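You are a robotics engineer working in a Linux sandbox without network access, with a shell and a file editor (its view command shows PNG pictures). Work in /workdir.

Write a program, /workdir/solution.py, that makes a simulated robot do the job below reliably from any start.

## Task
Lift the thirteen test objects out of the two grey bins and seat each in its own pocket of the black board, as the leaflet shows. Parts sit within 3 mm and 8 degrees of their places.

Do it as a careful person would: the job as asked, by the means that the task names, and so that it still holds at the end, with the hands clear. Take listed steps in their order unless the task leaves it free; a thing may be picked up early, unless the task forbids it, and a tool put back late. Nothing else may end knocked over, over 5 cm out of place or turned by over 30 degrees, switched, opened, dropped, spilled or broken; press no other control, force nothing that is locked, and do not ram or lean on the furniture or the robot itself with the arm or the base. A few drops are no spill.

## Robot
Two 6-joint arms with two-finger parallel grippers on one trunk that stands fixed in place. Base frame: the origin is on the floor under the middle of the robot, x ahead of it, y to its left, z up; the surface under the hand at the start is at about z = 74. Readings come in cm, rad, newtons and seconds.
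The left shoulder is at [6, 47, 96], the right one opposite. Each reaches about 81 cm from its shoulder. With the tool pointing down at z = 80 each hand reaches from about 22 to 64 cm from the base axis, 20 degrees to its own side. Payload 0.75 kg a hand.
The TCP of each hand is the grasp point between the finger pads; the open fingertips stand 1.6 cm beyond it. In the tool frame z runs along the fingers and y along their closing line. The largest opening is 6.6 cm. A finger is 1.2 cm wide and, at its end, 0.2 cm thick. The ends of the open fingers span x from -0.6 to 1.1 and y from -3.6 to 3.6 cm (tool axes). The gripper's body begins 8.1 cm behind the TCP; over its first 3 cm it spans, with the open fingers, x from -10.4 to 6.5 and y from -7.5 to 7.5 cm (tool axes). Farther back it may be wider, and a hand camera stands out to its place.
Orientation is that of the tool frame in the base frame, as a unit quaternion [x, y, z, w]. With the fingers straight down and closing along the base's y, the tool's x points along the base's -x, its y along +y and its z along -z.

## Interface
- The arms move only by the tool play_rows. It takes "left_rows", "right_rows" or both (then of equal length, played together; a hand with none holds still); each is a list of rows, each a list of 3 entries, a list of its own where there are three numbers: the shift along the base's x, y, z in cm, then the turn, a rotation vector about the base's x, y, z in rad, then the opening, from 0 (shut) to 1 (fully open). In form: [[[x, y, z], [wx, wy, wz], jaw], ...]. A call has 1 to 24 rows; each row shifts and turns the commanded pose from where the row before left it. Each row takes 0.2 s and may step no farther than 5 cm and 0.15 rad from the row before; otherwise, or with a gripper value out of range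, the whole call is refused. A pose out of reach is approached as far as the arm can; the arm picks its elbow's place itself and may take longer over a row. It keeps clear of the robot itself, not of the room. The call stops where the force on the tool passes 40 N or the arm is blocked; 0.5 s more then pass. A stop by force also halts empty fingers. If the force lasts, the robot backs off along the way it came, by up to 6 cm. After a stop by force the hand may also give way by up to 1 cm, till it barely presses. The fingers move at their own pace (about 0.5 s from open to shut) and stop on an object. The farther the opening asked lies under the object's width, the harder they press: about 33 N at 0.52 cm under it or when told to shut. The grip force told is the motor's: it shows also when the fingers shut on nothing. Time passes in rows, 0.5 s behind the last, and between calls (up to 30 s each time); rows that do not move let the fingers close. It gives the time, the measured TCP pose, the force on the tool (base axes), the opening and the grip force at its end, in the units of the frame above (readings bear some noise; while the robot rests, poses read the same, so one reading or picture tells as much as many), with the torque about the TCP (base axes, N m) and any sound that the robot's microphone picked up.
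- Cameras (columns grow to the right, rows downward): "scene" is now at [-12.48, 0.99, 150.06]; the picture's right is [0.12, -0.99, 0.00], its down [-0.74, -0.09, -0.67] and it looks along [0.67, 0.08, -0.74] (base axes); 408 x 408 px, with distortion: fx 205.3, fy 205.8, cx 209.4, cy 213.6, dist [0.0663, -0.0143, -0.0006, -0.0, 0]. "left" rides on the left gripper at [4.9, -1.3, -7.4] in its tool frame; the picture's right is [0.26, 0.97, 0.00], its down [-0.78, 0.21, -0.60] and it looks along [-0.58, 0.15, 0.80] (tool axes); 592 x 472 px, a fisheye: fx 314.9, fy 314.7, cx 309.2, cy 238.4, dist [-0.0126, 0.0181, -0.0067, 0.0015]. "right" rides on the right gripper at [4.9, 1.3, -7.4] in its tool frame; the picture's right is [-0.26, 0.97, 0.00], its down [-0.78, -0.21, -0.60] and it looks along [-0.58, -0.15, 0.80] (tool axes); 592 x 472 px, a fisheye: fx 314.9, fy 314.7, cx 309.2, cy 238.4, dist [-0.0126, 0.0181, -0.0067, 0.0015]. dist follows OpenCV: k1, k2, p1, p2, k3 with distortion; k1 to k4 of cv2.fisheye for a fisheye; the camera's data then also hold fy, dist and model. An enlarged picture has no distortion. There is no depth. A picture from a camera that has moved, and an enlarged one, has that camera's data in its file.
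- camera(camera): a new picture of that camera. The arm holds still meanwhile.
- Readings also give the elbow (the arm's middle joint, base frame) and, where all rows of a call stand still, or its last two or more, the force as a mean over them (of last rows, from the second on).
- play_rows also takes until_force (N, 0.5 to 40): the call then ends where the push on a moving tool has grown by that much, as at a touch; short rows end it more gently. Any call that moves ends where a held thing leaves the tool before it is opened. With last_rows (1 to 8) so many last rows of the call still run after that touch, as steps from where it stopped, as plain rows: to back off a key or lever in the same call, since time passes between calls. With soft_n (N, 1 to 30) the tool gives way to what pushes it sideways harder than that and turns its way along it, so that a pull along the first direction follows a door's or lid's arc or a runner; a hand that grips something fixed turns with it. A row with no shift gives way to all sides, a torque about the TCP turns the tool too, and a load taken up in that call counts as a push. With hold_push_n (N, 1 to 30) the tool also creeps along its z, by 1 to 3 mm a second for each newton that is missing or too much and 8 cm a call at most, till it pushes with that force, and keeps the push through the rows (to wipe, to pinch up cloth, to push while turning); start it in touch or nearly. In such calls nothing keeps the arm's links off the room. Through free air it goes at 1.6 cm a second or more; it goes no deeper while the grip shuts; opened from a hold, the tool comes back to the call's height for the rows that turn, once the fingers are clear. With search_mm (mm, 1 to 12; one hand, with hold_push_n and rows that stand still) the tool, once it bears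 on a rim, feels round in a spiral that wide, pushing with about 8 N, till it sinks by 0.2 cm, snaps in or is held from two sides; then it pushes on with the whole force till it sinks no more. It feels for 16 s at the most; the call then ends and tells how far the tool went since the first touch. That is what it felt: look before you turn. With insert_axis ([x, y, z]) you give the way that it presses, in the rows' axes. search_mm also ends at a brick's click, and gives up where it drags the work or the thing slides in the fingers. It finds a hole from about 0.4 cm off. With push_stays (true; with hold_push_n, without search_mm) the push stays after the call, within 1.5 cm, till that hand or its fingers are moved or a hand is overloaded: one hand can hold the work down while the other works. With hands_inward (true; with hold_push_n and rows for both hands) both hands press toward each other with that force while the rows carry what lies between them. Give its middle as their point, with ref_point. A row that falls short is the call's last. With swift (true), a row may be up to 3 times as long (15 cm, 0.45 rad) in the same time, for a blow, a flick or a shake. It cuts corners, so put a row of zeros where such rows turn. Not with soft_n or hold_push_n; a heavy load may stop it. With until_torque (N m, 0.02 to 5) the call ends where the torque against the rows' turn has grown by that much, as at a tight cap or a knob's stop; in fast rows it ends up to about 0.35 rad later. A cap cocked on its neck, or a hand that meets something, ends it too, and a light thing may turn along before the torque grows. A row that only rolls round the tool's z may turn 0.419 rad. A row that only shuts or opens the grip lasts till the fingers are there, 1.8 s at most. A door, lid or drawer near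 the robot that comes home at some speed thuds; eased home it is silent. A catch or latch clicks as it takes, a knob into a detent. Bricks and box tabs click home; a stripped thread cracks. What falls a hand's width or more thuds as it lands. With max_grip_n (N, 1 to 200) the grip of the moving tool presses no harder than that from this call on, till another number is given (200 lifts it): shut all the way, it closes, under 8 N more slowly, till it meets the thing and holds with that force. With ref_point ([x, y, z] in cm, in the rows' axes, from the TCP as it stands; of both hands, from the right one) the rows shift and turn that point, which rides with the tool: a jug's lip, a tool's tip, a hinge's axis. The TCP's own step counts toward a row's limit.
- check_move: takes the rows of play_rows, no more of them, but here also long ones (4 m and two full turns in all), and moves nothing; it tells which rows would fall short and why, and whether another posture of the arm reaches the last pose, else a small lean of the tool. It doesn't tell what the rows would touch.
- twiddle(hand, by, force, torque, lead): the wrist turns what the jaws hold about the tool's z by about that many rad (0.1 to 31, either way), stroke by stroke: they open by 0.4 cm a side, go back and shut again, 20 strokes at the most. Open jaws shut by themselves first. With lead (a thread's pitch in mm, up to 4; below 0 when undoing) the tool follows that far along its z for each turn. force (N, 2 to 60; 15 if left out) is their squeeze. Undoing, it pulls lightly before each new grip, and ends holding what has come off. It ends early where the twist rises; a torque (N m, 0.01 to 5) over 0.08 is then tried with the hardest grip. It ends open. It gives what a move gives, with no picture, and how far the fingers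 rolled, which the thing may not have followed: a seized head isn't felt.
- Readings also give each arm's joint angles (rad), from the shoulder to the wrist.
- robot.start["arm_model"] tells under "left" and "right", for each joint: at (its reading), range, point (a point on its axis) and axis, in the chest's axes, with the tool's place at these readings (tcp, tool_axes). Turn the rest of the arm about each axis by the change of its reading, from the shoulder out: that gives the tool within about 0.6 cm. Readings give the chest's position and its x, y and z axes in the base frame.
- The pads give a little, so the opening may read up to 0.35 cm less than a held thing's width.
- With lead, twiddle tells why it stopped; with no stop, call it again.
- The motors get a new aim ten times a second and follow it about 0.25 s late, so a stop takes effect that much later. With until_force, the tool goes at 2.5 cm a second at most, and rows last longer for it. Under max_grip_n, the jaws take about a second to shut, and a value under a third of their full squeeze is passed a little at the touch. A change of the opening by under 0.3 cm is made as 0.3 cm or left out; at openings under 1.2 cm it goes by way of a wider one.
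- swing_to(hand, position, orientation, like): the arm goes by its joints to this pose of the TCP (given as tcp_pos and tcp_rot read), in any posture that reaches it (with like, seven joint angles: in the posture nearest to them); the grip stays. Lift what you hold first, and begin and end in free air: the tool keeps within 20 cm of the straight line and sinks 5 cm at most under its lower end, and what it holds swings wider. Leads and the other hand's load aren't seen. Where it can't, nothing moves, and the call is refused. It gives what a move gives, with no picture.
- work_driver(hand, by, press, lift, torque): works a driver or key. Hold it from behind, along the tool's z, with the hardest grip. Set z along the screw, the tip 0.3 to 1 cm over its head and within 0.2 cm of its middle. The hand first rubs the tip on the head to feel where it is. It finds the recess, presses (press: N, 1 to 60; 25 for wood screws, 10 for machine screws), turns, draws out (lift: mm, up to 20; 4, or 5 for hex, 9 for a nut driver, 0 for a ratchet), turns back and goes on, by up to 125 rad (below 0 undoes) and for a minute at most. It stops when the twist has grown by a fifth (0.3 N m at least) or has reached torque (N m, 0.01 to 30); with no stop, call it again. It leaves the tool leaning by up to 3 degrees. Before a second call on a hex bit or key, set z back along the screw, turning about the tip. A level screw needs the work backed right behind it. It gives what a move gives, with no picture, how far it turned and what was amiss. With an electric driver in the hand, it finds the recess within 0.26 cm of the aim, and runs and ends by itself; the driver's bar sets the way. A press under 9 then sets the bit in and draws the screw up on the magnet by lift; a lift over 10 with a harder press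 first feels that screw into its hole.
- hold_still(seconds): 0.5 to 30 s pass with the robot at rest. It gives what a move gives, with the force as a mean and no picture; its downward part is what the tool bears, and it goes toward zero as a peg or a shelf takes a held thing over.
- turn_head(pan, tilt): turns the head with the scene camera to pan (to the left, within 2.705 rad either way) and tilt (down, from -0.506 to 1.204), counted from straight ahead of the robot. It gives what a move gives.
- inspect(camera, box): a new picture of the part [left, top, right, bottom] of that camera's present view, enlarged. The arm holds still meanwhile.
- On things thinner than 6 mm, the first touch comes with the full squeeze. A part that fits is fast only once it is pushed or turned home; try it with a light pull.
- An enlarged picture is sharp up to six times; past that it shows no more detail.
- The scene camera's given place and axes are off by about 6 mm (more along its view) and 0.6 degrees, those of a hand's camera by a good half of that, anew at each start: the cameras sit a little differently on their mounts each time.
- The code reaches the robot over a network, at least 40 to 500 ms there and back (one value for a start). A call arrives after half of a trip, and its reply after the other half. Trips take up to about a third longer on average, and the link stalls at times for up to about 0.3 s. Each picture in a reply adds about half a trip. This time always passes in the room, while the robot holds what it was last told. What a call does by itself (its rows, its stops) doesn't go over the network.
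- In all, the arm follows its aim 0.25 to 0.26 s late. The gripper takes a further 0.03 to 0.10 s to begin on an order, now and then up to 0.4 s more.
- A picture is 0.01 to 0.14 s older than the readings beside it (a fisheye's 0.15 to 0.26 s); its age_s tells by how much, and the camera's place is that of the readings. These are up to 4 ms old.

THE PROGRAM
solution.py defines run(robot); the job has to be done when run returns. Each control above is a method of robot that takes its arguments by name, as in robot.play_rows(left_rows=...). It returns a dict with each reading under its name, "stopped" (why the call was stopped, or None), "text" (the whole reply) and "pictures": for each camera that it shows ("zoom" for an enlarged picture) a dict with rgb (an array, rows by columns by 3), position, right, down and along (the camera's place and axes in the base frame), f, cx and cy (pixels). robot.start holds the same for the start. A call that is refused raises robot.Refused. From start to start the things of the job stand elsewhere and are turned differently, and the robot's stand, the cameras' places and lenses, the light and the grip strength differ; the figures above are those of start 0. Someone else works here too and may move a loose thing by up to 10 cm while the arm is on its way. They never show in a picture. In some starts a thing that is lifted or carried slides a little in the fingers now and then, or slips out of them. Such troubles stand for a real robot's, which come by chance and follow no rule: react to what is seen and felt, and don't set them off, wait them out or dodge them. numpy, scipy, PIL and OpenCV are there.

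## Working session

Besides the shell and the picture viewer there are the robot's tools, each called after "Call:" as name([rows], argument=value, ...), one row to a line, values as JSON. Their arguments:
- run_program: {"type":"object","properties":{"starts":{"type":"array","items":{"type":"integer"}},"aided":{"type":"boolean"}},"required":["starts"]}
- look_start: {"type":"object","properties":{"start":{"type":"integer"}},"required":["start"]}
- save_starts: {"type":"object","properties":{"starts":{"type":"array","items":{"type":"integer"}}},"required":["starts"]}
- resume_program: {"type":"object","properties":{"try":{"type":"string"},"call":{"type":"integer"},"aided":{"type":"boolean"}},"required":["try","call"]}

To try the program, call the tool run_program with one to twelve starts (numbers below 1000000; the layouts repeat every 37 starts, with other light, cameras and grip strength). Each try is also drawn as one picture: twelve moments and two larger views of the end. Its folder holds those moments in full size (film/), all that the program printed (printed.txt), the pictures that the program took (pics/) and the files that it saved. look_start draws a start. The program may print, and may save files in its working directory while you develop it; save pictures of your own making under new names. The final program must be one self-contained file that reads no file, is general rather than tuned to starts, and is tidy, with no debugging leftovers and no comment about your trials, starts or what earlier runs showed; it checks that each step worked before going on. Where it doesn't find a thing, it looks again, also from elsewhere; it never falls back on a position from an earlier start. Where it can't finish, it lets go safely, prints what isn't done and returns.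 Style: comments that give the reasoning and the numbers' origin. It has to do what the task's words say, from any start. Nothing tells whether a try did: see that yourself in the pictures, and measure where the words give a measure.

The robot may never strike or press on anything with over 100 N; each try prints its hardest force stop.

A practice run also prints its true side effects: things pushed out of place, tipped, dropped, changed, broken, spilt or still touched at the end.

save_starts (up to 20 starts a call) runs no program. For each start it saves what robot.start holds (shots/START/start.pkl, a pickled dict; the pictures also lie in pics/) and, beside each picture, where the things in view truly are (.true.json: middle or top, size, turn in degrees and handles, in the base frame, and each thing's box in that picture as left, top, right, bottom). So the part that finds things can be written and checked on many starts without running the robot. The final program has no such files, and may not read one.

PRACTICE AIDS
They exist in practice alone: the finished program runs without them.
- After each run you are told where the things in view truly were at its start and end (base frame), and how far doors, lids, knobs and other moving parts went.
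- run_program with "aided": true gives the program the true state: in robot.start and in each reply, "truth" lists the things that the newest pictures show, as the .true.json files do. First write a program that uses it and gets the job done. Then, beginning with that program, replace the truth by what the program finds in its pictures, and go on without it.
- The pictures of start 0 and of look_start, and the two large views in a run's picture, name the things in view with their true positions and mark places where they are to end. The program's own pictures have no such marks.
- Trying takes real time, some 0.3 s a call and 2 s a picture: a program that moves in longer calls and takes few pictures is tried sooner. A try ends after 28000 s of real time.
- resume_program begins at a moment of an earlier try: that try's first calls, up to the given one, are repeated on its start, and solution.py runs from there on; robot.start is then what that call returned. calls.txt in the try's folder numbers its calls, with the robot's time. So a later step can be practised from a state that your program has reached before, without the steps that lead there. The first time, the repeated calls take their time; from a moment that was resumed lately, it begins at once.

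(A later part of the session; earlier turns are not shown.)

```bash
cd /workdir; ls; ls dev src; wc -l src/*; cat build.sh
```

```text
build.sh
dev
pics
runs
shots
solution.py
src
start0
dev:
__pycache__
a.png
b.png
b1.py
b2.py
base.py
bins0.pkl
board0.pkl
c1.py
c2.py
c3.py
c4.py
c5.py
c6.py
dr.py
f1.py
f2.py
finger.pkl
fr1.py
fr2.py
fr3.py
fr4.py
hooks.py
ins.py
k1.py
k2.py
ko.py
lib0.py
m1.py
m2.py
m3.py
m4.py
mv.py
objviews.pkl
ov.py
pl1.py
pl2.py
pl3.py
pl4.py
pl5.py
rights.png
s1.py
s2.py
s3.py
s4.py
s5.py
s6.py
sc.pkl
scene0.pkl
scenes.png
sm.py
sol.py
sol_022.py
solution_013.py
src_ctx5
tweak.py
tweak_drop.py
tweak_pinch.py
v1.py
v2.py
v3.py
v4.py
v5.py
v6.py
v7.py
vl.py

src:
__pycache__
p1_geometry.py
p2_models.py
p3_vision.py
p4_arm.py
p5_plan.py
p6_workplace.py
p7_job.py
      0 src/__pycache__
    179 src/p1_geometry.py
    401 src/p2_models.py
    319 src/p3_vision.py
    249 src/p4_arm.py
    169 src/p5_plan.py
    237 src/p6_workplace.py
    414 src/p7_job.py
   1968 total
#!/bin/bash
# build.sh -> dev/sol.py (library); build.sh final -> solution.py ; build.sh dev -> solution.py with logging
cd /workdir
python - "$1" <<'PY'
import glob,sys
text="\n\n\n".join(open(f).read().strip("\n") for f in sorted(glob.glob('src/p[0-9]_*.py')))+"\n"
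open('dev/sol.py','w').write(text)
if sys.argv[1]=='final': open('solution.py','w').write(text)
if sys.argv[1]=='dev': open('solution.py','w').write(text+"\n\n"+open('dev/hooks.py').read())
PY
```

```bash
cd /workdir; cat src/p4_arm.py
```

```text
# ----------------------------------------------------------------------------------------------
# The arms. Three poses of a hand are kept apart: as commanded, as read from the motors, and the
# true one, which is in the frame in which the board was found and is learnt from the hand camera.
# ----------------------------------------------------------------------------------------------


class Trouble(Exception):
    """A step didn't go as planned; the job looks again and plans anew."""


class Impossible(Trouble):
    """Trying again at once won't help."""


class Arm:
    # Links (cm) and the kink in the upper arm (rad), as in robot.start["arm_model"].
    UPPER, KINK, FORE, HAND = 30.585, 0.196, 30.0, 19.97
    TOOL = np.array([[0, 0, 1], [0, 1, 0], [-1, 0, 0]])
    # Joint ranges, just within those of the arm model. The elbow is never driven straighter than 0.3,
    # and the wrist is kept bent one way, so that the arm never has to flip its forearm.
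    LOW, HIGH = np.array([-3.05, -1.8, 0.3, -3.05, 0.08, -3.05]), np.array([3.05, 1.221, 3.1, 3.05, 2.19, 3.05])
    # A joint rests off its command (mrad) by a constant, by its sag for each cm of the weight's lever, and by
    # friction. These are measured as commands less readings, and only seed an estimate that learns from every move.
    LAGS = np.array([(0, 0, 2.8), (0, 0.42, 2.2), (0, 0.2, 2.2), (0, 1.5, 2.8), (0, 0.6, 2.8), (0, 0, 2.8)])
    LAG_SPREADS = np.array([(1.5, 0, 1.2), (3, 0.1, 0.9), (3, 0.1, 1), (2, 0.8, 1.5), (2, 0.4, 1.5), (2, 0, 1.5)])
    LAG_SCATTER = np.array([1.0, 2.5, 4.0, 2.5, 3.0, 2.5])
    # Spreads of what puts the true pose off the read one: the joints' zeros, their sag under the hand's weight,
    # the shoulder's place, the hand's seat on the wrist, and a rest that changes with posture. Together they
    # make the "some millimetres and 2 to 6 degrees" of the robot's description.
    ERRORS = np.r_[np.full(6, 1.0 * DEG), np.full(6, 0.7 * DEG), spread(0.8, 0.6), spread(0.3, 2.0), spread(0.12, 0.5)]

    def __init__(self, robot, name):
        self.robot, self.name, self.side = robot, name, 1 if name == "left" else -1
        self.shoulder = np.array(robot.start["arm_model"][name]["point"][1]) + robot.start["chest position"]
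        self.mirror = np.array([-self.side, 1, 1, -self.side, 1, -self.side])  # the left joints count the other way
        self.gripper = Gripper(self.side)
        self.read(robot.start)
        self.command, self.jaw = self.forward(self.q), self.gripper.width / Gripper.FULL
        self.offset = np.zeros(6)  # the joints as commanded, less as read
        self.adrift = True  # the commanded pose isn't known exactly
        self.lags, self.lag_covariance = self.LAGS.copy(), np.eye(3) * self.LAG_SPREADS[:, None] ** 2
        self.mount = inverse(self.command) @ View(robot.start["pictures"][name]).given
        self.errors, self.covariance, self.seen_at = np.zeros(len(self.ERRORS)), np.diag(self.ERRORS ** 2), self.q
        self.cargo = None  # a Body in the tool's frame

    def read(self, reply):
        self.q = np.delete(reply[f"{self.name}_joint angles"], 2) * self.mirror  # the third reading is no joint
        self.gripper.width = reply[f"{self.name}_width"]

    @property
    def empty(self):
        """Whether the fingers have shut on nothing: no part is thinner than 1.4 cm."""
        return self.gripper.width < 0.5

    # Kinematics, for one posture or a stack of them.

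    def chain(self, q):
        """The tool's pose, each joint's axis, and a point on each axis."""
        base = about(2, q[..., 0])
        elbow = self.shoulder + (base @ about(1, q[..., 1] + self.KINK))[..., 2] * self.UPPER
        fore = base @ about(1, q[..., 1] + q[..., 2] - np.pi / 2)
        wrist, rolled = elbow + fore[..., 0] * self.FORE, fore @ about(0, q[..., 3])
        hand = rolled @ about(1, q[..., 4]) @ about(0, q[..., 5])
        axes = np.stack([base[..., 2], base[..., 1], base[..., 1], fore[..., 0], rolled[..., 1], hand[..., 0]], -2)
        points = np.stack([self.shoulder + 0 * elbow] * 2 + [elbow] + [wrist] * 3, -2)
        return pose(hand @ self.TOOL, wrist + hand[..., 0] * self.HAND), axes, points

    def forward(self, q):
        return self.chain(q)[0]

    @staticmethod
    def levers(T, axes, points):
        """The lever about each joint of the hand's weight, which is taken to act 12 cm behind the TCP."""
        return np.cross(axes, T[..., None, :3, 3] - 12 * T[..., None, :3, 2] - points)[..., 2]

    def solve(self, T):
        """The joints for a read pose, and the reach to spare; beyond its reach the wrist stops short."""
        x, y, z = np.moveaxis(T[..., :3, 3] - self.HAND * T[..., :3, 2] - self.shoulder, -1, 0)
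        distance, slope = np.sqrt(x * x + y * y + z * z), np.arctan2(np.hypot(x, y), z)
        # The upper arm, which sags 7 mrad past its command, can't be lowered to level: a low wrist needs a bent elbow.
        beyond = np.maximum(slope - self.KINK - self.HIGH[1] - 0.007, 0)
        least = np.maximum(beyond + np.arcsin(np.minimum(np.sin(beyond) * self.UPPER / self.FORE, 1)),
                           self.LOW[2] - self.KINK)
        squares, product = self.UPPER ** 2 + self.FORE ** 2, 2 * self.UPPER * self.FORE
        bend = np.maximum(np.arccos(np.clip((distance ** 2 - squares) / product, -1, 1)), least)
        upper = slope - np.arctan2(self.FORE * np.sin(bend), self.UPPER + self.FORE * np.cos(bend))
        fore = about(2, np.arctan2(y, x)) @ about(1, upper + bend - np.pi / 2)
        R = fore.swapaxes(-1, -2) @ T[..., :3, :3] @ self.TOOL.T
        q = [np.arctan2(y, x), upper - self.KINK, bend + self.KINK, np.arctan2(R[..., 1, 0], -R[..., 2, 0]),
             np.arccos(np.clip(R[..., 0, 0], -1, 1)), np.arctan2(R[..., 0, 1], R[..., 0, 2])]
        return np.stack(q, -1), np.sqrt(squares + product * np.cos(least)) - distance

    # The true pose. A Kalman filter keeps the errors listed in ERRORS.

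    def effects(self, q):
        """The read pose, and how each error shifts and turns the hand from there."""
        T, axes, points = self.chain(q)
        joints = np.concatenate([np.cross(axes, T[..., None, :3, 3] - points), axes], -1).swapaxes(-1, -2)
        sag = self.levers(T, axes, points)[..., None, :] / [1, 50, 30, 8, 8, 8]  # as shares of the usual levers
        lever = T[..., :3, 3] - [50, 0, TABLE_Z]
        rest = np.eye(6) * self.nearness(q)[..., None, None]
        return T, np.concatenate([joints, joints * sag, carried(np.eye(4), lever), carried(T, 0 * lever), rest], -1)

    def nearness(self, q):
        """How much of the posture's own error still holds at q; it fades over 0.8 rad from the last look."""
        return np.exp(-length(q - self.seen_at) / 0.8)

    def true(self, q):
        """The best estimate of the hand's true pose at the readings q."""
        T, effects = self.effects(q)
        return nudged(T, effects @ self.errors)

    @property
    def tool(self):
        return self.true(self.q)

    def joints_for(self, T):
        """The joints that put the hand truly at T, and the reach to spare."""
        q, spare = self.solve(T)
        for _ in range(2):
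            q, spare = self.solve(nudged(T, -self.effects(q)[1] @ self.errors))
        return q, spare

    def expected_camera(self):
        """Moves the filter on to the present posture; gives the camera as it should stand."""
        kept = np.r_[np.ones(len(self.ERRORS) - 6), np.full(6, 0.95 * self.nearness(self.q))]
        self.errors, self.seen_at = self.errors * kept, self.q
        self.covariance = self.covariance * np.outer(kept, kept) + np.diag(self.ERRORS ** 2 * (1 - kept ** 2))
        tool = self.tool
        self.to_camera = carried(np.eye(4), tool[:3, :3] @ self.mount[:3, 3]) @ self.effects(self.q)[1]
        return Body(None, tool @ self.mount, self.to_camera @ self.covariance @ self.to_camera.T)

    def learn(self, camera):
        """Takes over what a fit made of the expected camera."""
        gain = self.covariance @ self.to_camera.T @ np.linalg.inv(camera.prior)
        self.errors = self.errors + gain @ gap(camera.T, camera.expected)
        self.covariance = self.covariance + gain @ (camera.covariance - camera.prior) @ gain.T

    # Moving.

    def send(self, commands):
        """Plays rows through the commanded poses, within the limits of 5 cm and 0.15 rad a row and 24 rows a call."""
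        rows = []
        for T in commands:
            step = gap(T, self.command)
            for left in range(int(max(length(step[:3]) / 4.5, length(step[3:]) / 0.14)) + 1, 0, -1):
                # The robot rounds what it is sent; rounding here keeps track of its commanded pose.
                step = gap(T, self.command) / left
                rows.append([step[:3].round(2).tolist(), step[3:].round(3).tolist(), round(self.jaw, 2)])
                self.command = nudged(self.command, np.r_[rows[-1][0], rows[-1][1]])
        for first in range(0, len(rows), 24):
            reply = self.robot.play_rows(**{f"{self.name}_rows": rows[first:first + 24]})
            self.read(reply)
            if reply["stopped"] or self.cargo and self.empty:
                self.command, self.offset, self.adrift = self.forward(self.q), np.zeros(6), True
                raise Trouble(f"{self.name} arm: {reply['stopped'] or 'its part has slipped out'}")

    def swing(self, T):
        """Goes to a pose given outright, after which the commanded pose is known exactly."""
        like = np.insert(self.solve(T)[0] * self.mirror, 2, 0)
        position, orientation = T[:3, 3].round(2), Rotation.from_matrix(T[:3, :3]).as_quat().round(3)
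        self.read(self.robot.swing_to(hand=self.name, position=position.tolist(), orientation=orientation.tolist(),
                                      like=like.tolist()))
        self.command, self.adrift = pose(Rotation.from_quat(orientation).as_matrix(), position), False
        self.offset = self.solve(self.command)[0] - self.q

    def lag_terms(self, q, direction):
        """What the three lags of each joint are multiplied by; friction grows with the load on the joint."""
        levers = self.levers(*self.chain(q))
        return np.stack([1 + 0 * levers, levers, direction * np.maximum(np.abs(levers) / 10, 1)], -1)

    def learn_lags(self, direction):
        """One step of recursive least squares for each joint that has just moved."""
        terms = self.lag_terms(self.q, direction)
        self.lag_covariance[:, 0, 0] += 0.3 ** 2  # the constant may drift
        shared = (self.lag_covariance @ terms[..., None])[..., 0] * np.abs(direction)[:, None]
        gain = shared / ((shared * terms).sum(1) + self.LAG_SCATTER ** 2)[:, None]
        surprise = 1000 * self.offset - (terms * self.lags).sum(1)
        self.lags += gain * np.clip(surprise, -4 * self.LAG_SCATTER, 4 * self.LAG_SCATTER)[:, None]
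        self.lag_covariance -= gain[:, :, None] * shared[:, None]

    def follow(self, path, pace, touching=False):
        """Moves through the postures in `path` at up to `pace` cm a row.

        Each joint's command leads it by its lag, so where a joint turns back its slack is taken up first.
        A move that may end `touching` something tells nothing of the lags."""
        commands, last, turned_at, direction = [self.q + self.offset], self.q, self.q, np.zeros(6)
        for q in path:
            moving = np.abs(q - turned_at) > 0.0008  # half an encoder's step
            direction, turned_at = np.where(moving, np.sign(q - turned_at), direction), np.where(moving, q, turned_at)
            lead = np.where(direction, (self.lag_terms(q, direction) * self.lags).sum(1) / 1000, self.offset)
            commands, last = commands + [last + lead, q + lead], q
        commands = np.clip(commands, self.LOW, self.HIGH)
        steps = gap(self.forward(commands[1:]), self.forward(commands[:-1]))
        way = np.r_[0, np.cumsum(np.maximum(length(steps[:, :3]), self.HAND * length(steps[:, 3:])))]
        # The arm strays by about a twentieth of its step and takes some six rows to get over it, so
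        # the last rows shrink by 0.3 each; it then lands within about a millimetre.
        stations, step = [0.0], 0.0
        while len(stations) < 2 or stations[-1] < way[-1]:
            step = min(pace, step + 0.6, 0.3 * (way[-1] - stations[-1]) + 0.025)
            stations.append(stations[-1] + step)
        self.send(self.forward(np.array([np.interp(stations[1:], way, joint) for joint in commands.T]).T))
        self.offset = commands[-1] - self.q
        if not (touching or self.adrift):
            self.learn_lags(direction)

    def line_to(self, T, pace=1.2, touching=False):
        """Moves the hand in a straight line to the true pose T."""
        start = self.tool
        shares = np.linspace(0, 1, int(length(gap(T, start)[:3]) / 0.5) + 2)[1:, None]
        self.follow(self.joints_for(nudged(start, gap(T, start) * shares))[0], pace, touching)

    def set_jaw(self, width):
        self.jaw = float(np.clip(width / Gripper.FULL, 0, 1))
        self.send([self.command])

    def points(self):
        """Points round the hand and what it holds, in the tool's frame."""
        points = self.gripper.points(max(self.gripper.width, self.jaw * Gripper.FULL))
        return points if self.cargo is None else np.vstack([points, moved(self.cargo.T, self.cargo.model.hull.corners)])

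    def rise(self, terrain):
        """Goes straight up till the hand and what it holds are clear for travel."""
        for _ in range(3):
            lift = terrain.lift(self.tool[None], self.points())[0] + 3 * self.adrift  # swing_to needs free air
            if lift < 0.6:
                break
            self.line_to(shifted(self.tool, UP * lift))
            if self.adrift:
                self.swing(self.forward(self.q + self.offset))

    def travel(self, T, terrain):
        """Goes by the joints to T, or to where it is clear above T, and over all that lies between."""
        self.rise(terrain)
        if self.adrift:
            self.swing(self.forward(self.q + self.offset))
        poses = self.true(np.linspace(self.q, self.joints_for(T)[0], 41))
        heights, lifts = poses[:, 2, 3], terrain.lift(poses, self.points())
        if self.cargo is None:
            # Someone may have moved a part, so an empty hand passes 1.5 cm over the tallest that a bin could hold.
            tallest = Bin.FLOOR_Z + max(solid.height for solid in SOLIDS)
            lifts = np.maximum(lifts, tallest + 1.5 - moved(poses, self.points())[..., 2].min(1))
        way = np.r_[0, np.cumsum(length(gap(poses[1:], poses[:-1]) * [1, 1, 0, 8, 8, 8]))]
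        # Where the hand is fast it strays more, so it gets up to 1 cm more room there.
        lowest = heights + lifts + np.minimum(np.minimum(way, way[-1] - way) / 6, 1)
        # Climbs start early, at a slope of 1 in 1, and there are no dips between two humps.
        wanted = np.maximum((lowest - np.abs(way - way[:, None])).max(1), np.linspace(heights[0], T[2, 3], len(way)))
        wanted = np.minimum(np.maximum.accumulate(wanted), np.maximum.accumulate(wanted[::-1])[::-1])
        self.follow(self.joints_for(shifted(poses, np.outer(wanted - heights, UP)))[0], 2.6)
```

```bash
cd /workdir; cat src/p6_workplace.py; cat src/p5_plan.py
```

```text
# ----------------------------------------------------------------------------------------------
# The workplace: what stands where, and the looks that tell it.
# ----------------------------------------------------------------------------------------------

# How far a part may be from where it was last seen: on a level floor, askew, and in its pocket's play.
LEVEL = spread((0.15, 0.15, 0.02), (0.3, 0.3, 2))
ASKEW = spread(0.25, 4)
SEATED = spread((0.06, 0.06, 0.03), (0.5, 0.5, 1.5))


def placed(solid, T, sigma):
    """A part at rest. Turns mean nothing for the ball, whose grips are counted from no turn."""
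    if isinstance(solid, Ball):
        return Body(solid, pose(t=T[:3, 3]), sigma * [1, 1, 1, 1e-3, 1e-3, 1e-3])
    return Body(solid, T, sigma)


class Workplace:
    """A right fit finds 0.7 to 1 of its edge samples and a wrong one mostly under half; hence the bounds on support."""

    def __init__(self, robot):
        self.robot, self.arms = robot, [Arm(robot, "left"), Arm(robot, "right")]
        self.board, self.bins, self.scene, self.wide = None, [], None, None
        self.parts = {}  # the parts that rest somewhere known, as Bodies
        self.seated = set()
        self.last_seen = {}  # where each missing part was
        self.mirages = []  # (solid, position) of finds that a closer look didn't bear out
        self.casts = {}  # each camera's colour cast

    def seat(self, solid):
        return self.board.T @ self.board.model.seat(solid)

    def bodies(self, without=()):
        return [self.board, *self.bins, *[part for solid, part in self.parts.items() if solid not in without]]

    def terrain(self, without=()):
        if self.board is None:
            return Terrain([])
        floors = [Convex(np.vstack([at_height(box.model.floor, z) for z in (0, -1)])).at(box.T) for box in self.bins]
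        # The leaflet leans back from at least 2 cm behind the board; this wedge takes it in wherever it stands.
        leaflet = Convex([(x, y, z) for x in (-38, 38) for y, z in ((12.5, -2), (27, 25), (35, 25), (35, -2))])
        lumps = [lump for body in self.bodies(without) for lump in body.lumps]
        return Terrain([*lumps, *floors, leaflet.at(self.board.T)])

    def lose(self, solid, position):
        self.parts.pop(solid, None)
        self.seated.discard(solid)
        self.last_seen[solid] = np.r_[position[:2], Board.TOP_Z]

    def tint(self, name, view, camera):
        """Gives a view its camera's colour cast, taken from the board and the bins, which are nearly neutral."""
        uv = view.pixels(camera, np.vstack([moved(body.T, at_height(grid((10, 1), (10, 1)), 0))
                                            for body in (self.board, *self.bins)]))
        if view.contains(uv).sum() > 200:
            self.casts[name] = np.median(view.chromas(uv[view.contains(uv)]), 0) - chroma((128, 131, 136))
        view.white = self.casts.get(name, view.white)
        return view

    def search(self, view, camera, solids, middle, half, askew=False, blockers=(), least=0.55):
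        """Seeks some parts in a square round `middle`. A find that scores over `least` replaces what was known."""
        step = 2.3 * length(middle - camera[:3, 3]) / view.f[0]  # 2.3 px, about what the edge maps bridge
        spots = at_height(grid((half, step), (half, step)) + middle[:2], TABLE_Z)
        for body, outline in [(self.board, self.board.model.outline)] + [(box, box.model.floor) for box in self.bins]:
            spots[inside(outline, moved(inverse(body.T), spots)), 2] = body.T[2, 3]
        sigma = spread(0.4, 8) if askew else spread((0.25, 0.25, 0.03), (0.5, 0.5, 6))
        sought = set(solids)

        def rank(body):
            """Of two finds that score alike, the one nearer to where the part was is the likelier."""
            return 0.01 * length(body.T[:3, 3] - self.last_seen.get(body.model, body.T[:3, 3])) - body.score

        def downs(solid):
            """A part that has never been seen is first sought upright, as the kit is set out."""
            return solid.slants() if askew else solid.downs if solid in self.last_seen else solid.downs[:1]

        def believed(body):
            """There are many more ways to lie askew, and so more chance likenesses, which a higher score keeps out."""
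            refuted = not blockers and any(solid is body.model and length(body.T[:3, 3] - spot) < 1.5
                                           for solid, spot in self.mirages)
            return body.score > least + 0.15 * askew and not refuted and self.has_room(body, sought, askew)

        # Coloured parts come first; what they explain can't then be taken for a grey one.
        for coloured in sorted({solid.coloured for solid in solids}, reverse=True):
            known = self.bodies(sought)
            rest = view if coloured else view.without(camera, known, blockers)
            lumps = [*blockers, *[lump for body in known[1:] for lump in body.lumps]]
            candidates = [body for solid in solids if solid.coloured == coloured
                          for body in find_part(solid, rest, camera, spots, downs(solid), sigma, lumps)]
            for body in sorted(candidates, key=rank):
                if body.model in sought and believed(body):
                    self.parts[body.model] = placed(body.model, body.T, ASKEW if askew else LEVEL)
                    sought.discard(body.model)
        return not sought

    def has_room(self, part, without, askew):
        """Whether a part reaches no deeper into other things than a fit can be off; askew, it may dip into a pocket."""
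        points = np.vstack([lump.centre + share * (lump.corners - lump.centre)
                            for lump in part.lumps for share in (0.3, 0.65, 1)])
        return all(lump.distance(points).min() > (-0.12 if body in self.bins and not askew else -0.5)
                   for body in self.bodies(without) if not (askew and body is self.board) for lump in body.lumps)

    # The scene camera.

    def zoom(self, point, half):
        """An enlarged picture that takes in `half` cm to either side of a point; it is sharp up to six times."""
        middle = self.wide.pixels(self.scene.T, np.array(point, float))
        depth = self.scene.T[:3, 2] @ (point - self.scene.T[:3, 3])
        size = max(half * self.wide.f[0] / depth, self.wide.size[0] / 12)
        left, top = np.clip(middle - size, 0, self.wide.size - 2 * size)
        box = [int(round(side)) for side in (left, top, left + 2 * size, top + 2 * size)]
        return View(self.robot.inspect(camera="scene", box=box)["pictures"]["zoom"])

    def find_fixtures(self, pan):
        """Seeks the board and the bins with the head turned by `pan`. Returns a view of each bin if all are found."""
        self.robot.turn_head(pan=pan, tilt=0.85)  # down at the table 55 cm ahead, in the middle of the arms' reach
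        self.wide = View(self.robot.camera(camera="scene")["pictures"]["scene"])
        self.scene = Body(None, self.wide.given, spread(0.8, 0.6))  # as the robot's description says
        found = find_board(self.zoom(np.array([55, 50 * pan, Board.TOP_Z]), 38), self.scene.T, Board())
        if found.support < 0.6:
            return None
        # The board is level and of known height, so what the fit says otherwise is the camera's error.
        level = flat_pose(*found.T[:2, 3], Board.TOP_Z, np.arctan2(found.T[1, 0], found.T[0, 0]))
        self.scene.T = level @ inverse(found.T) @ self.scene.T
        sides = [level @ pose(t=(x, 0, Bin.FLOOR_Z - Board.TOP_Z)) for x in (-Bin.OFFSET, Bin.OFFSET)]
        views, sigma = [self.zoom(T[:3, 3], 20) for T in (level, *sides)], spread((1, 1, 0), (0, 0, 1))
        board = Body(found.model, level, sigma)
        bins = [Body(Bin(), find_bin(view, self.scene.T, side), sigma) for view, side in zip(views[1:], sides)]
        fit(views, self.scene, [board, *bins], looseness=0.3)
        if min(box.support for box in bins) < 0.35:  # their grey rims are faint against the table
            return None
        self.board, *self.bins = (Body(body.model, body.T) for body in (board, *bins))
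        self.seated = board.model.filled
        return views[1:]

    def survey(self):
        """Finds the board, the bins and the parts. The board's measured pose anchors all other poses."""
        views = self.find_fixtures(0) or self.find_fixtures(0.25) or self.find_fixtures(-0.25)
        if not views:
            raise Trouble("the board and its bins aren't in sight")
        # A weak find in one bin is believed only if the other has nothing better.
        for least, (view, box) in itertools.product((0.7, 0.55), zip(views, self.bins)):
            missing = [solid for solid in SOLIDS if solid not in self.parts]
            view = self.tint("scene", view, self.scene.T)
            self.search(view, self.scene.T, missing, box.T[:3, 3], 13, least=least)

    # The hand cameras.

    def picture(self, arm):
        return View(self.robot.camera(camera=arm.name)["pictures"][arm.name])

    def fingers(self, arm):
        """The fingers, in the hand camera's frame."""
        return [lump.at(inverse(arm.mount)) for lump in arm.gripper.lumps]

    def calibrate(self, arm):
        """Finds where the camera sits on its mount, from the outlines of the open fingers."""
        # It is off by "a good half" of the scene camera's 6 mm, and most along its view.
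        view, camera = self.picture(arm), Body(None, arm.mount, spread((0.25, 0.25, 0.35), 0.15))
        shifts = grid((0.7, 0.07), (0.7, 0.07), (0.9, 0.15))
        camera.T = inverse(best_shift(view, camera.T, arm.gripper, np.eye(4), shifts)[1]) @ camera.T
        if fit([view], camera, [Body(arm.gripper, np.eye(4))], looseness=0.3) < 0.5:
            return False
        arm.mount = camera.T
        return True

    def measure_cargo(self, arm, view):
        """Finds how the part lies in the fingers. It can slide between the pads and swing about them."""
        solid, last, camera = arm.cargo.model, arm.cargo.T, Body(None, arm.mount)
        blockers = [*arm.gripper.lumps, self.board.model.rim.at(inverse(arm.tool) @ self.board.T)]
        lumps = [lump.at(inverse(arm.mount)) for lump in blockers]
        swings = 0 if isinstance(solid, Ball) else 1
        loose = spread((0.25, 0.08, 0.25), swings * np.array([1.5, 4, 2.5]))
        picked = spread((0.06, 0.05, 0.06), swings * np.array([1.5, 1.5, 2]))  # how well a pick tells the pose
        # Its pocket's floor has the part's colour, so poses are judged by edges of any colour.
        plain = copy.copy(view)
        plain.colour_blind = True

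        def judged(T):
            body = Body(solid, T, loose / 10)
            fit([plain], camera, [body], lumps, 0, 2)
            return body

        def fitted(T, sigma, looseness):
            body = Body(solid, T, sigma)
            fit([view], camera, [body], lumps, looseness)
            return judged(body.T)

        def better(known, rival):
            """Slides are rare, so a rival has to be clearly better."""
            return rival if rival.evidence > 1.15 * known.evidence and rival.support > known.support + 0.15 else known

        best = better(judged(last) if arm.cargo.support else fitted(last, picked, 2), fitted(last, loose, 0.5))
        if best.support < max(0.88 * arm.cargo.support, 0.7):
            # It seems to have slid, so all that the pads could still hold is swept.
            shifts = grid((2, 0.09), (0, 1), (2, 0.09))
            turns = np.vstack([grid((0, 1), (swings * 48, 4), (0, 1)),
                               grid((swings * 16, 8), (0, 1), (swings * 16, 8))]) * DEG
            candidates = [best_shift(view, arm.mount, solid, T, shifts, blockers, 8)
                          for T in nudged(last, np.c_[0 * turns, turns])]
            rivals = [fitted(T, loose, 0.3) for T in distinct(candidates, 8, 0.4)]
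            best = better(best, max(rivals, key=lambda body: body.evidence))
        arm.cargo = best

    def look(self, arm):
        """Takes a hand picture; learns where the hand truly is, and where the parts in view are."""
        view, blockers = self.picture(arm), self.fingers(arm)
        if arm.cargo:
            self.measure_cargo(arm, view)
            blockers += [lump.at(inverse(arm.mount)) for lump in arm.cargo.lumps]
        camera, bodies = arm.expected_camera(), self.bodies()
        sure = camera.prior.diagonal()[3:].max() < (1.2 * DEG) ** 2  # near enough for a fit without a sweep

        def fitted(T, looseness):
            camera.T = T
            for body in bodies:
                body.T = body.expected
            return fit([view], camera, bodies, blockers, looseness)

        if not sure or fitted(camera.expected, 1.0) < 0.4:
            unmoved = Body(None, camera.expected, camera.prior)
            starts = (T for reach in (3.5, 8) for T in aim_camera(view, unmoved, bodies, blockers, reach))
            # Where little is in view, the expected pose is worth more than a poor match elsewhere.
            if not any(fitted(T, 0.7) > 0.55 for T in starts):
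                fitted(camera.expected, 0.5)
                if not sure:
                    camera.T, camera.covariance = camera.expected, camera.prior
                    for body in bodies:
                        body.support = 0.0
        arm.learn(camera)
        # A loose part that showed well is now known better than before.
        for solid, part in self.parts.items():
            part.T = part.expected = part.T if part.support > 0.45 and solid not in self.seated else part.expected
        return self.tint(arm.name, view, camera.T)

    def hand_search(self, arm, view, solids, middle, **options):
        blockers = [lump.at(arm.tool) for lump in arm.gripper.lumps]
        return self.search(view, arm.tool @ arm.mount, solids, middle, 12, blockers=blockers, **options)
# ----------------------------------------------------------------------------------------------
# Planning. The far pockets are reached only with an outstretched arm and a hand that leans by up
# to 60 degrees, which a bin's walls rarely allow, and some only by the other arm. So a part is
# set down on the table and taken anew wherever no single grip is good at both ends.
# ----------------------------------------------------------------------------------------------

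HOPELESS, AWKWARD = 1000.0, 30.0  # costs; a move that is easy in every way costs about 1
RELEASE = 0.45  # how far each finger is drawn back from a part that has been put down


class Terrain:
    """The height of whatever stands on the table. Hands come straight down, so heights tell all."""

    CELL, CORNER, SHAPE = 0.25, np.array([5.0, -80.0]), (380, 640)  # a map of all that the arms reach
    # Margins (cm) beside and above things, and the cost of a hand that comes within them.
    # The first is about how well a hand is placed, the last how far a fast one strays.
    MARGINS = np.array([(0.2, 0.05, HOPELESS), (0.5, 0.2, 3.0), (0.9, 0.4, 1.0), (1.5, 0.7, 0.4)])

    def __init__(self, lumps):
        height = np.full(self.SHAPE, TABLE_Z, np.float32)
        for lump in lumps:
            (i0, j0), (i1, j1) = self.cells(lump.corners.min(0)), self.cells(lump.corners.max(0))
            xy = self.CORNER + self.CELL * (np.dstack(np.mgrid[i0:i1 + 1, j0:j1 + 1]) + 0.5)
            upward = np.where(np.abs(lump.planes[:, 2]) < 1e-4, 1e-4, lump.planes[:, 2])
            # Upright faces are moved out by half a cell, so that thin walls don't fall between cells.
            z = (0.1 * length(lump.planes[:, :2]) - xy @ lump.planes[:, :2].T - lump.planes[:, 3]) / upward
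            top = np.minimum(z[..., upward > 0].min(-1), lump.corners[:, 2].max())
            patch = height[i0:i1 + 1, j0:j1 + 1]
            patch[:] = np.where(top >= z[..., upward < 0].max(-1), np.maximum(top, patch), patch)
        sizes = 2 * np.rint(self.MARGINS[:, 0] / self.CELL).astype(int) + 1
        discs = [cv2.getStructuringElement(cv2.MORPH_ELLIPSE, (size, size)) for size in sizes]
        self.heights = np.dstack([cv2.dilate(height, disc) for disc in discs]) + np.float32(self.MARGINS[:, 1])

    def cells(self, points):
        cells = np.clip((points[..., :2] - self.CORNER) / self.CELL, 0, np.array(self.SHAPE) - 1)
        return np.moveaxis(cells, -1, 0).astype(int)

    def intrusion(self, points):
        """How deep each set of points dips into each margin."""
        i, j = self.cells(points)
        return (self.heights[i, j] - points[..., 2:].astype(np.float32)).max(-2)

    def cost(self, points):
        return np.clip(self.intrusion(points) / 0.2, 0, 1) @ self.MARGINS[:, 2]

    def lift(self, tools, points):
        """How far each pose of a hand has to rise to pass 1.5 cm over everything."""
        return self.intrusion(moved(tools, points))[:, -1] + 0.8


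class Grips:
    """The ways to hold a solid: tool poses in its frame, with the jaws' widths and a cost for each."""

    # How much less deep than usual the fingertips go, the play between each open finger and the solid,
    # and the cost of that. The hand is placed to about 0.2 cm, so the last way is left for tight corners.
    WAYS = [(0, 0.75, 0), (0.3, 0.75, 3), (0.3, 0.25, 10)]

    def __init__(self, solid, tools, widths, costs, plays):
        self.solid, self.tools, self.widths, self.costs = solid, tools, widths, costs
        across = np.abs(moved(inverse(tools), solid.hull.corners)[..., 1]).max(1)
        self.openings = np.minimum(2 * (across + plays), Gripper.FULL)

    @classmethod
    def of(cls, solid, thorough):
        """Each pinch, either way round and from every 5 degrees about it, but for twins of one another.

        Only a thorough set has the awkward pinches and ways."""
        kept, known = [], set()
        for (axis, middle, width, cost), (back, play, extra) in itertools.product(solid.pinches, cls.WAYS):
            if (cost >= 5 or extra) and not thorough:
                continue
            down = np.array([0, 1.0, 0]) if abs(axis[2]) > 0.9 else -UP
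            ways = [(axis, 0)] if isinstance(solid, Ball) else itertools.product((axis, -axis), range(0, 360, 5))
            for y, angle in ways:
                z = turn(y * angle * DEG) @ down
                tool = pose(np.c_[np.cross(y, z), y, z], middle - back * z) @ pose(t=-Gripper.PAD)
                if (play, *np.rint(tool * 97).flat) not in known:
                    known |= {(play, *np.rint(twin * 97).flat) for twin in solid.turns @ tool}
                    kept.append((tool, width, cost + extra, play))
        return cls(solid, *map(np.array, zip(*kept)))

    def rate(self, arm, place, terrain, openings):
        """For each grip, the cost and pose of the best hand that holds the solid so at `place`."""
        tools = (place @ self.solid.turns)[None] @ self.tools[:, None]
        costs = np.full(tools.shape[:2], HOPELESS)
        # A hand that leans by more than 66 degrees, or 22 to the side, would have its body on the table.
        tried = (tools[..., 2, 2] < -np.cos(66 * DEG)) & (np.abs(tools[..., 2, 1]) < np.sin(22 * DEG))
        if tried.any():
            tried[tried] = arm.solve(tools[tried])[1] > -3
        if tried.any():
            costs[tried] = posture_cost(arm, tools[tried])
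            # Of the many turns of a round solid, only the handiest are checked for room.
            tried &= (costs < HOPELESS) & (costs <= np.sort(costs, 1)[:, :100 if len(costs) == 1 else 24][:, -1:])
            costs[~tried] = HOPELESS
            costs[tried] += terrain.cost(moved(tools[tried], arm.gripper.points(openings[np.nonzero(tried)[0]])))
        best = np.arange(len(costs)), costs.argmin(1)
        return costs[best], tools[best]


def posture_cost(arm, tools):
    """The cost of each of some poses of a hand: nothing where it is easy, then growing with the square."""
    q, spare = arm.joints_for(tools)

    def over(value, easy, scale):
        return (np.maximum(value - easy, 0) / scale) ** 2

    # The hand leans with its camera underneath, which then sees the board ever more edgewise.
    lean = np.arcsin(-tools[:, 2, 0])
    cost = over(lean, 15 * DEG, 30 * DEG) + over(-lean, 0, 30 * DEG) + over(np.abs(tools[:, 2, 1]), 0, 0.15)
    # Reach has to be left for corrections. A motor's zero can be a degree off, so the shoulder may
    # meet its stop at a reading of 1.20 already.
    cost += over(-spare, -2.5, 1.5) + over(-spare, -0.5, 0.25) + over(q[:, 1], 1.17, 0.01)
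    # The wrist keeps away from its stops, and from being straight, where a small step rolls it far.
    cost += (over(np.abs(q[:, 3]), 0.8, 0.8) + over(-q[:, 4], -0.6, 0.2) + over(q[:, 4], 1.8, 0.25)
             + over(np.abs(q[:, 5]), 1.0, 2.0) + over(np.abs(q[:, 5]), 2.6, 0.2))
    within = ((q[:, 3:] > arm.LOW[3:] + 0.05) & (q[:, 3:] < arm.HIGH[3:] - 0.05)).all(1)
    return np.where(within & (spare > -0.3), cost, HOPELESS)


class Plan:
    """The cheapest way from where a solid is to its seat, with up to two stops on the way.

    Stops and seats are (pose, cost) pairs, and each stop gets the cost of going on from there."""

    MOVE = 4.0  # the cost of one more pick and place

    def __init__(self, grips, arms, terrain, seats, stops):
        self.grips, self.arms, self.terrain, self.seats, self.stops = grips, arms, terrain, seats, stops
        # For each arm and grip, the cost of the rest of the way: straight to the seat, and by any way.
        self.direct = np.array([np.min([self.putting(arm, grips, T)[0] + cost for T, cost in seats[arm]], 0)
                                for arm in arms])
        self.onward, self.stop_costs = self.direct, None

    def putting(self, arm, grips, place):
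        return grips.rate(arm, place, self.terrain, grips.widths + 2 * RELEASE)

    def add_stops(self):
        """Rating the stops takes seconds, so it is left till one could be of use."""
        if self.stop_costs is None:
            grips, self.stop_costs = self.grips, np.zeros(0)
            if self.stops:
                at_stop = np.array([[grips.rate(arm, T, self.terrain, grips.openings)[0] + cost / 2
                                     for arm in self.arms] for T, cost in self.stops])
                for _ in range(2):
                    self.stop_costs = self.MOVE + (at_stop + grips.costs + self.onward).min((1, 2))
                    self.onward = np.minimum(self.onward, (at_stop + self.stop_costs[:, None, None]).min(0))

    def first_grip(self, place):
        """The cost of the whole way from `place`, and the arm, grip and hand pose to begin it with."""
        costs, tools = zip(*[self.grips.rate(arm, place, self.terrain, self.grips.openings) for arm in self.arms])
        costs = np.array(costs) + self.grips.costs
        if (costs + self.direct).min() > costs.min() + self.direct.min() + self.MOVE:
            self.add_stops()
        a, g = np.unravel_index((costs + self.onward).argmin(), costs.shape)
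        return (costs + self.onward)[a, g], self.arms[a], g, tools[a][g]

    def destination(self, arm):
        """Where to take the solid as it now lies in the hand: the cost, the solid's place and the hand's pose."""
        grip = Grips(self.grips.solid, inverse(arm.cargo.T)[None], np.array([arm.gripper.width]), np.zeros(1), 0)

        def rated(places):
            ratings = [self.putting(arm, grip, T) for T, _ in places]
            return [(costs[0] + cost, T, tools[0]) for (T, cost), (costs, tools) in zip(places, ratings)]

        options = rated(self.seats[arm])
        if min(option[0] for option in options) > min(self.direct.min() + 2 * self.MOVE, HOPELESS - 1):
            self.add_stops()
            options += rated([(T, cost / 2 + rest) for (T, cost), rest in zip(self.stops, self.stop_costs)])
        return min(options, key=lambda option: option[0])
```

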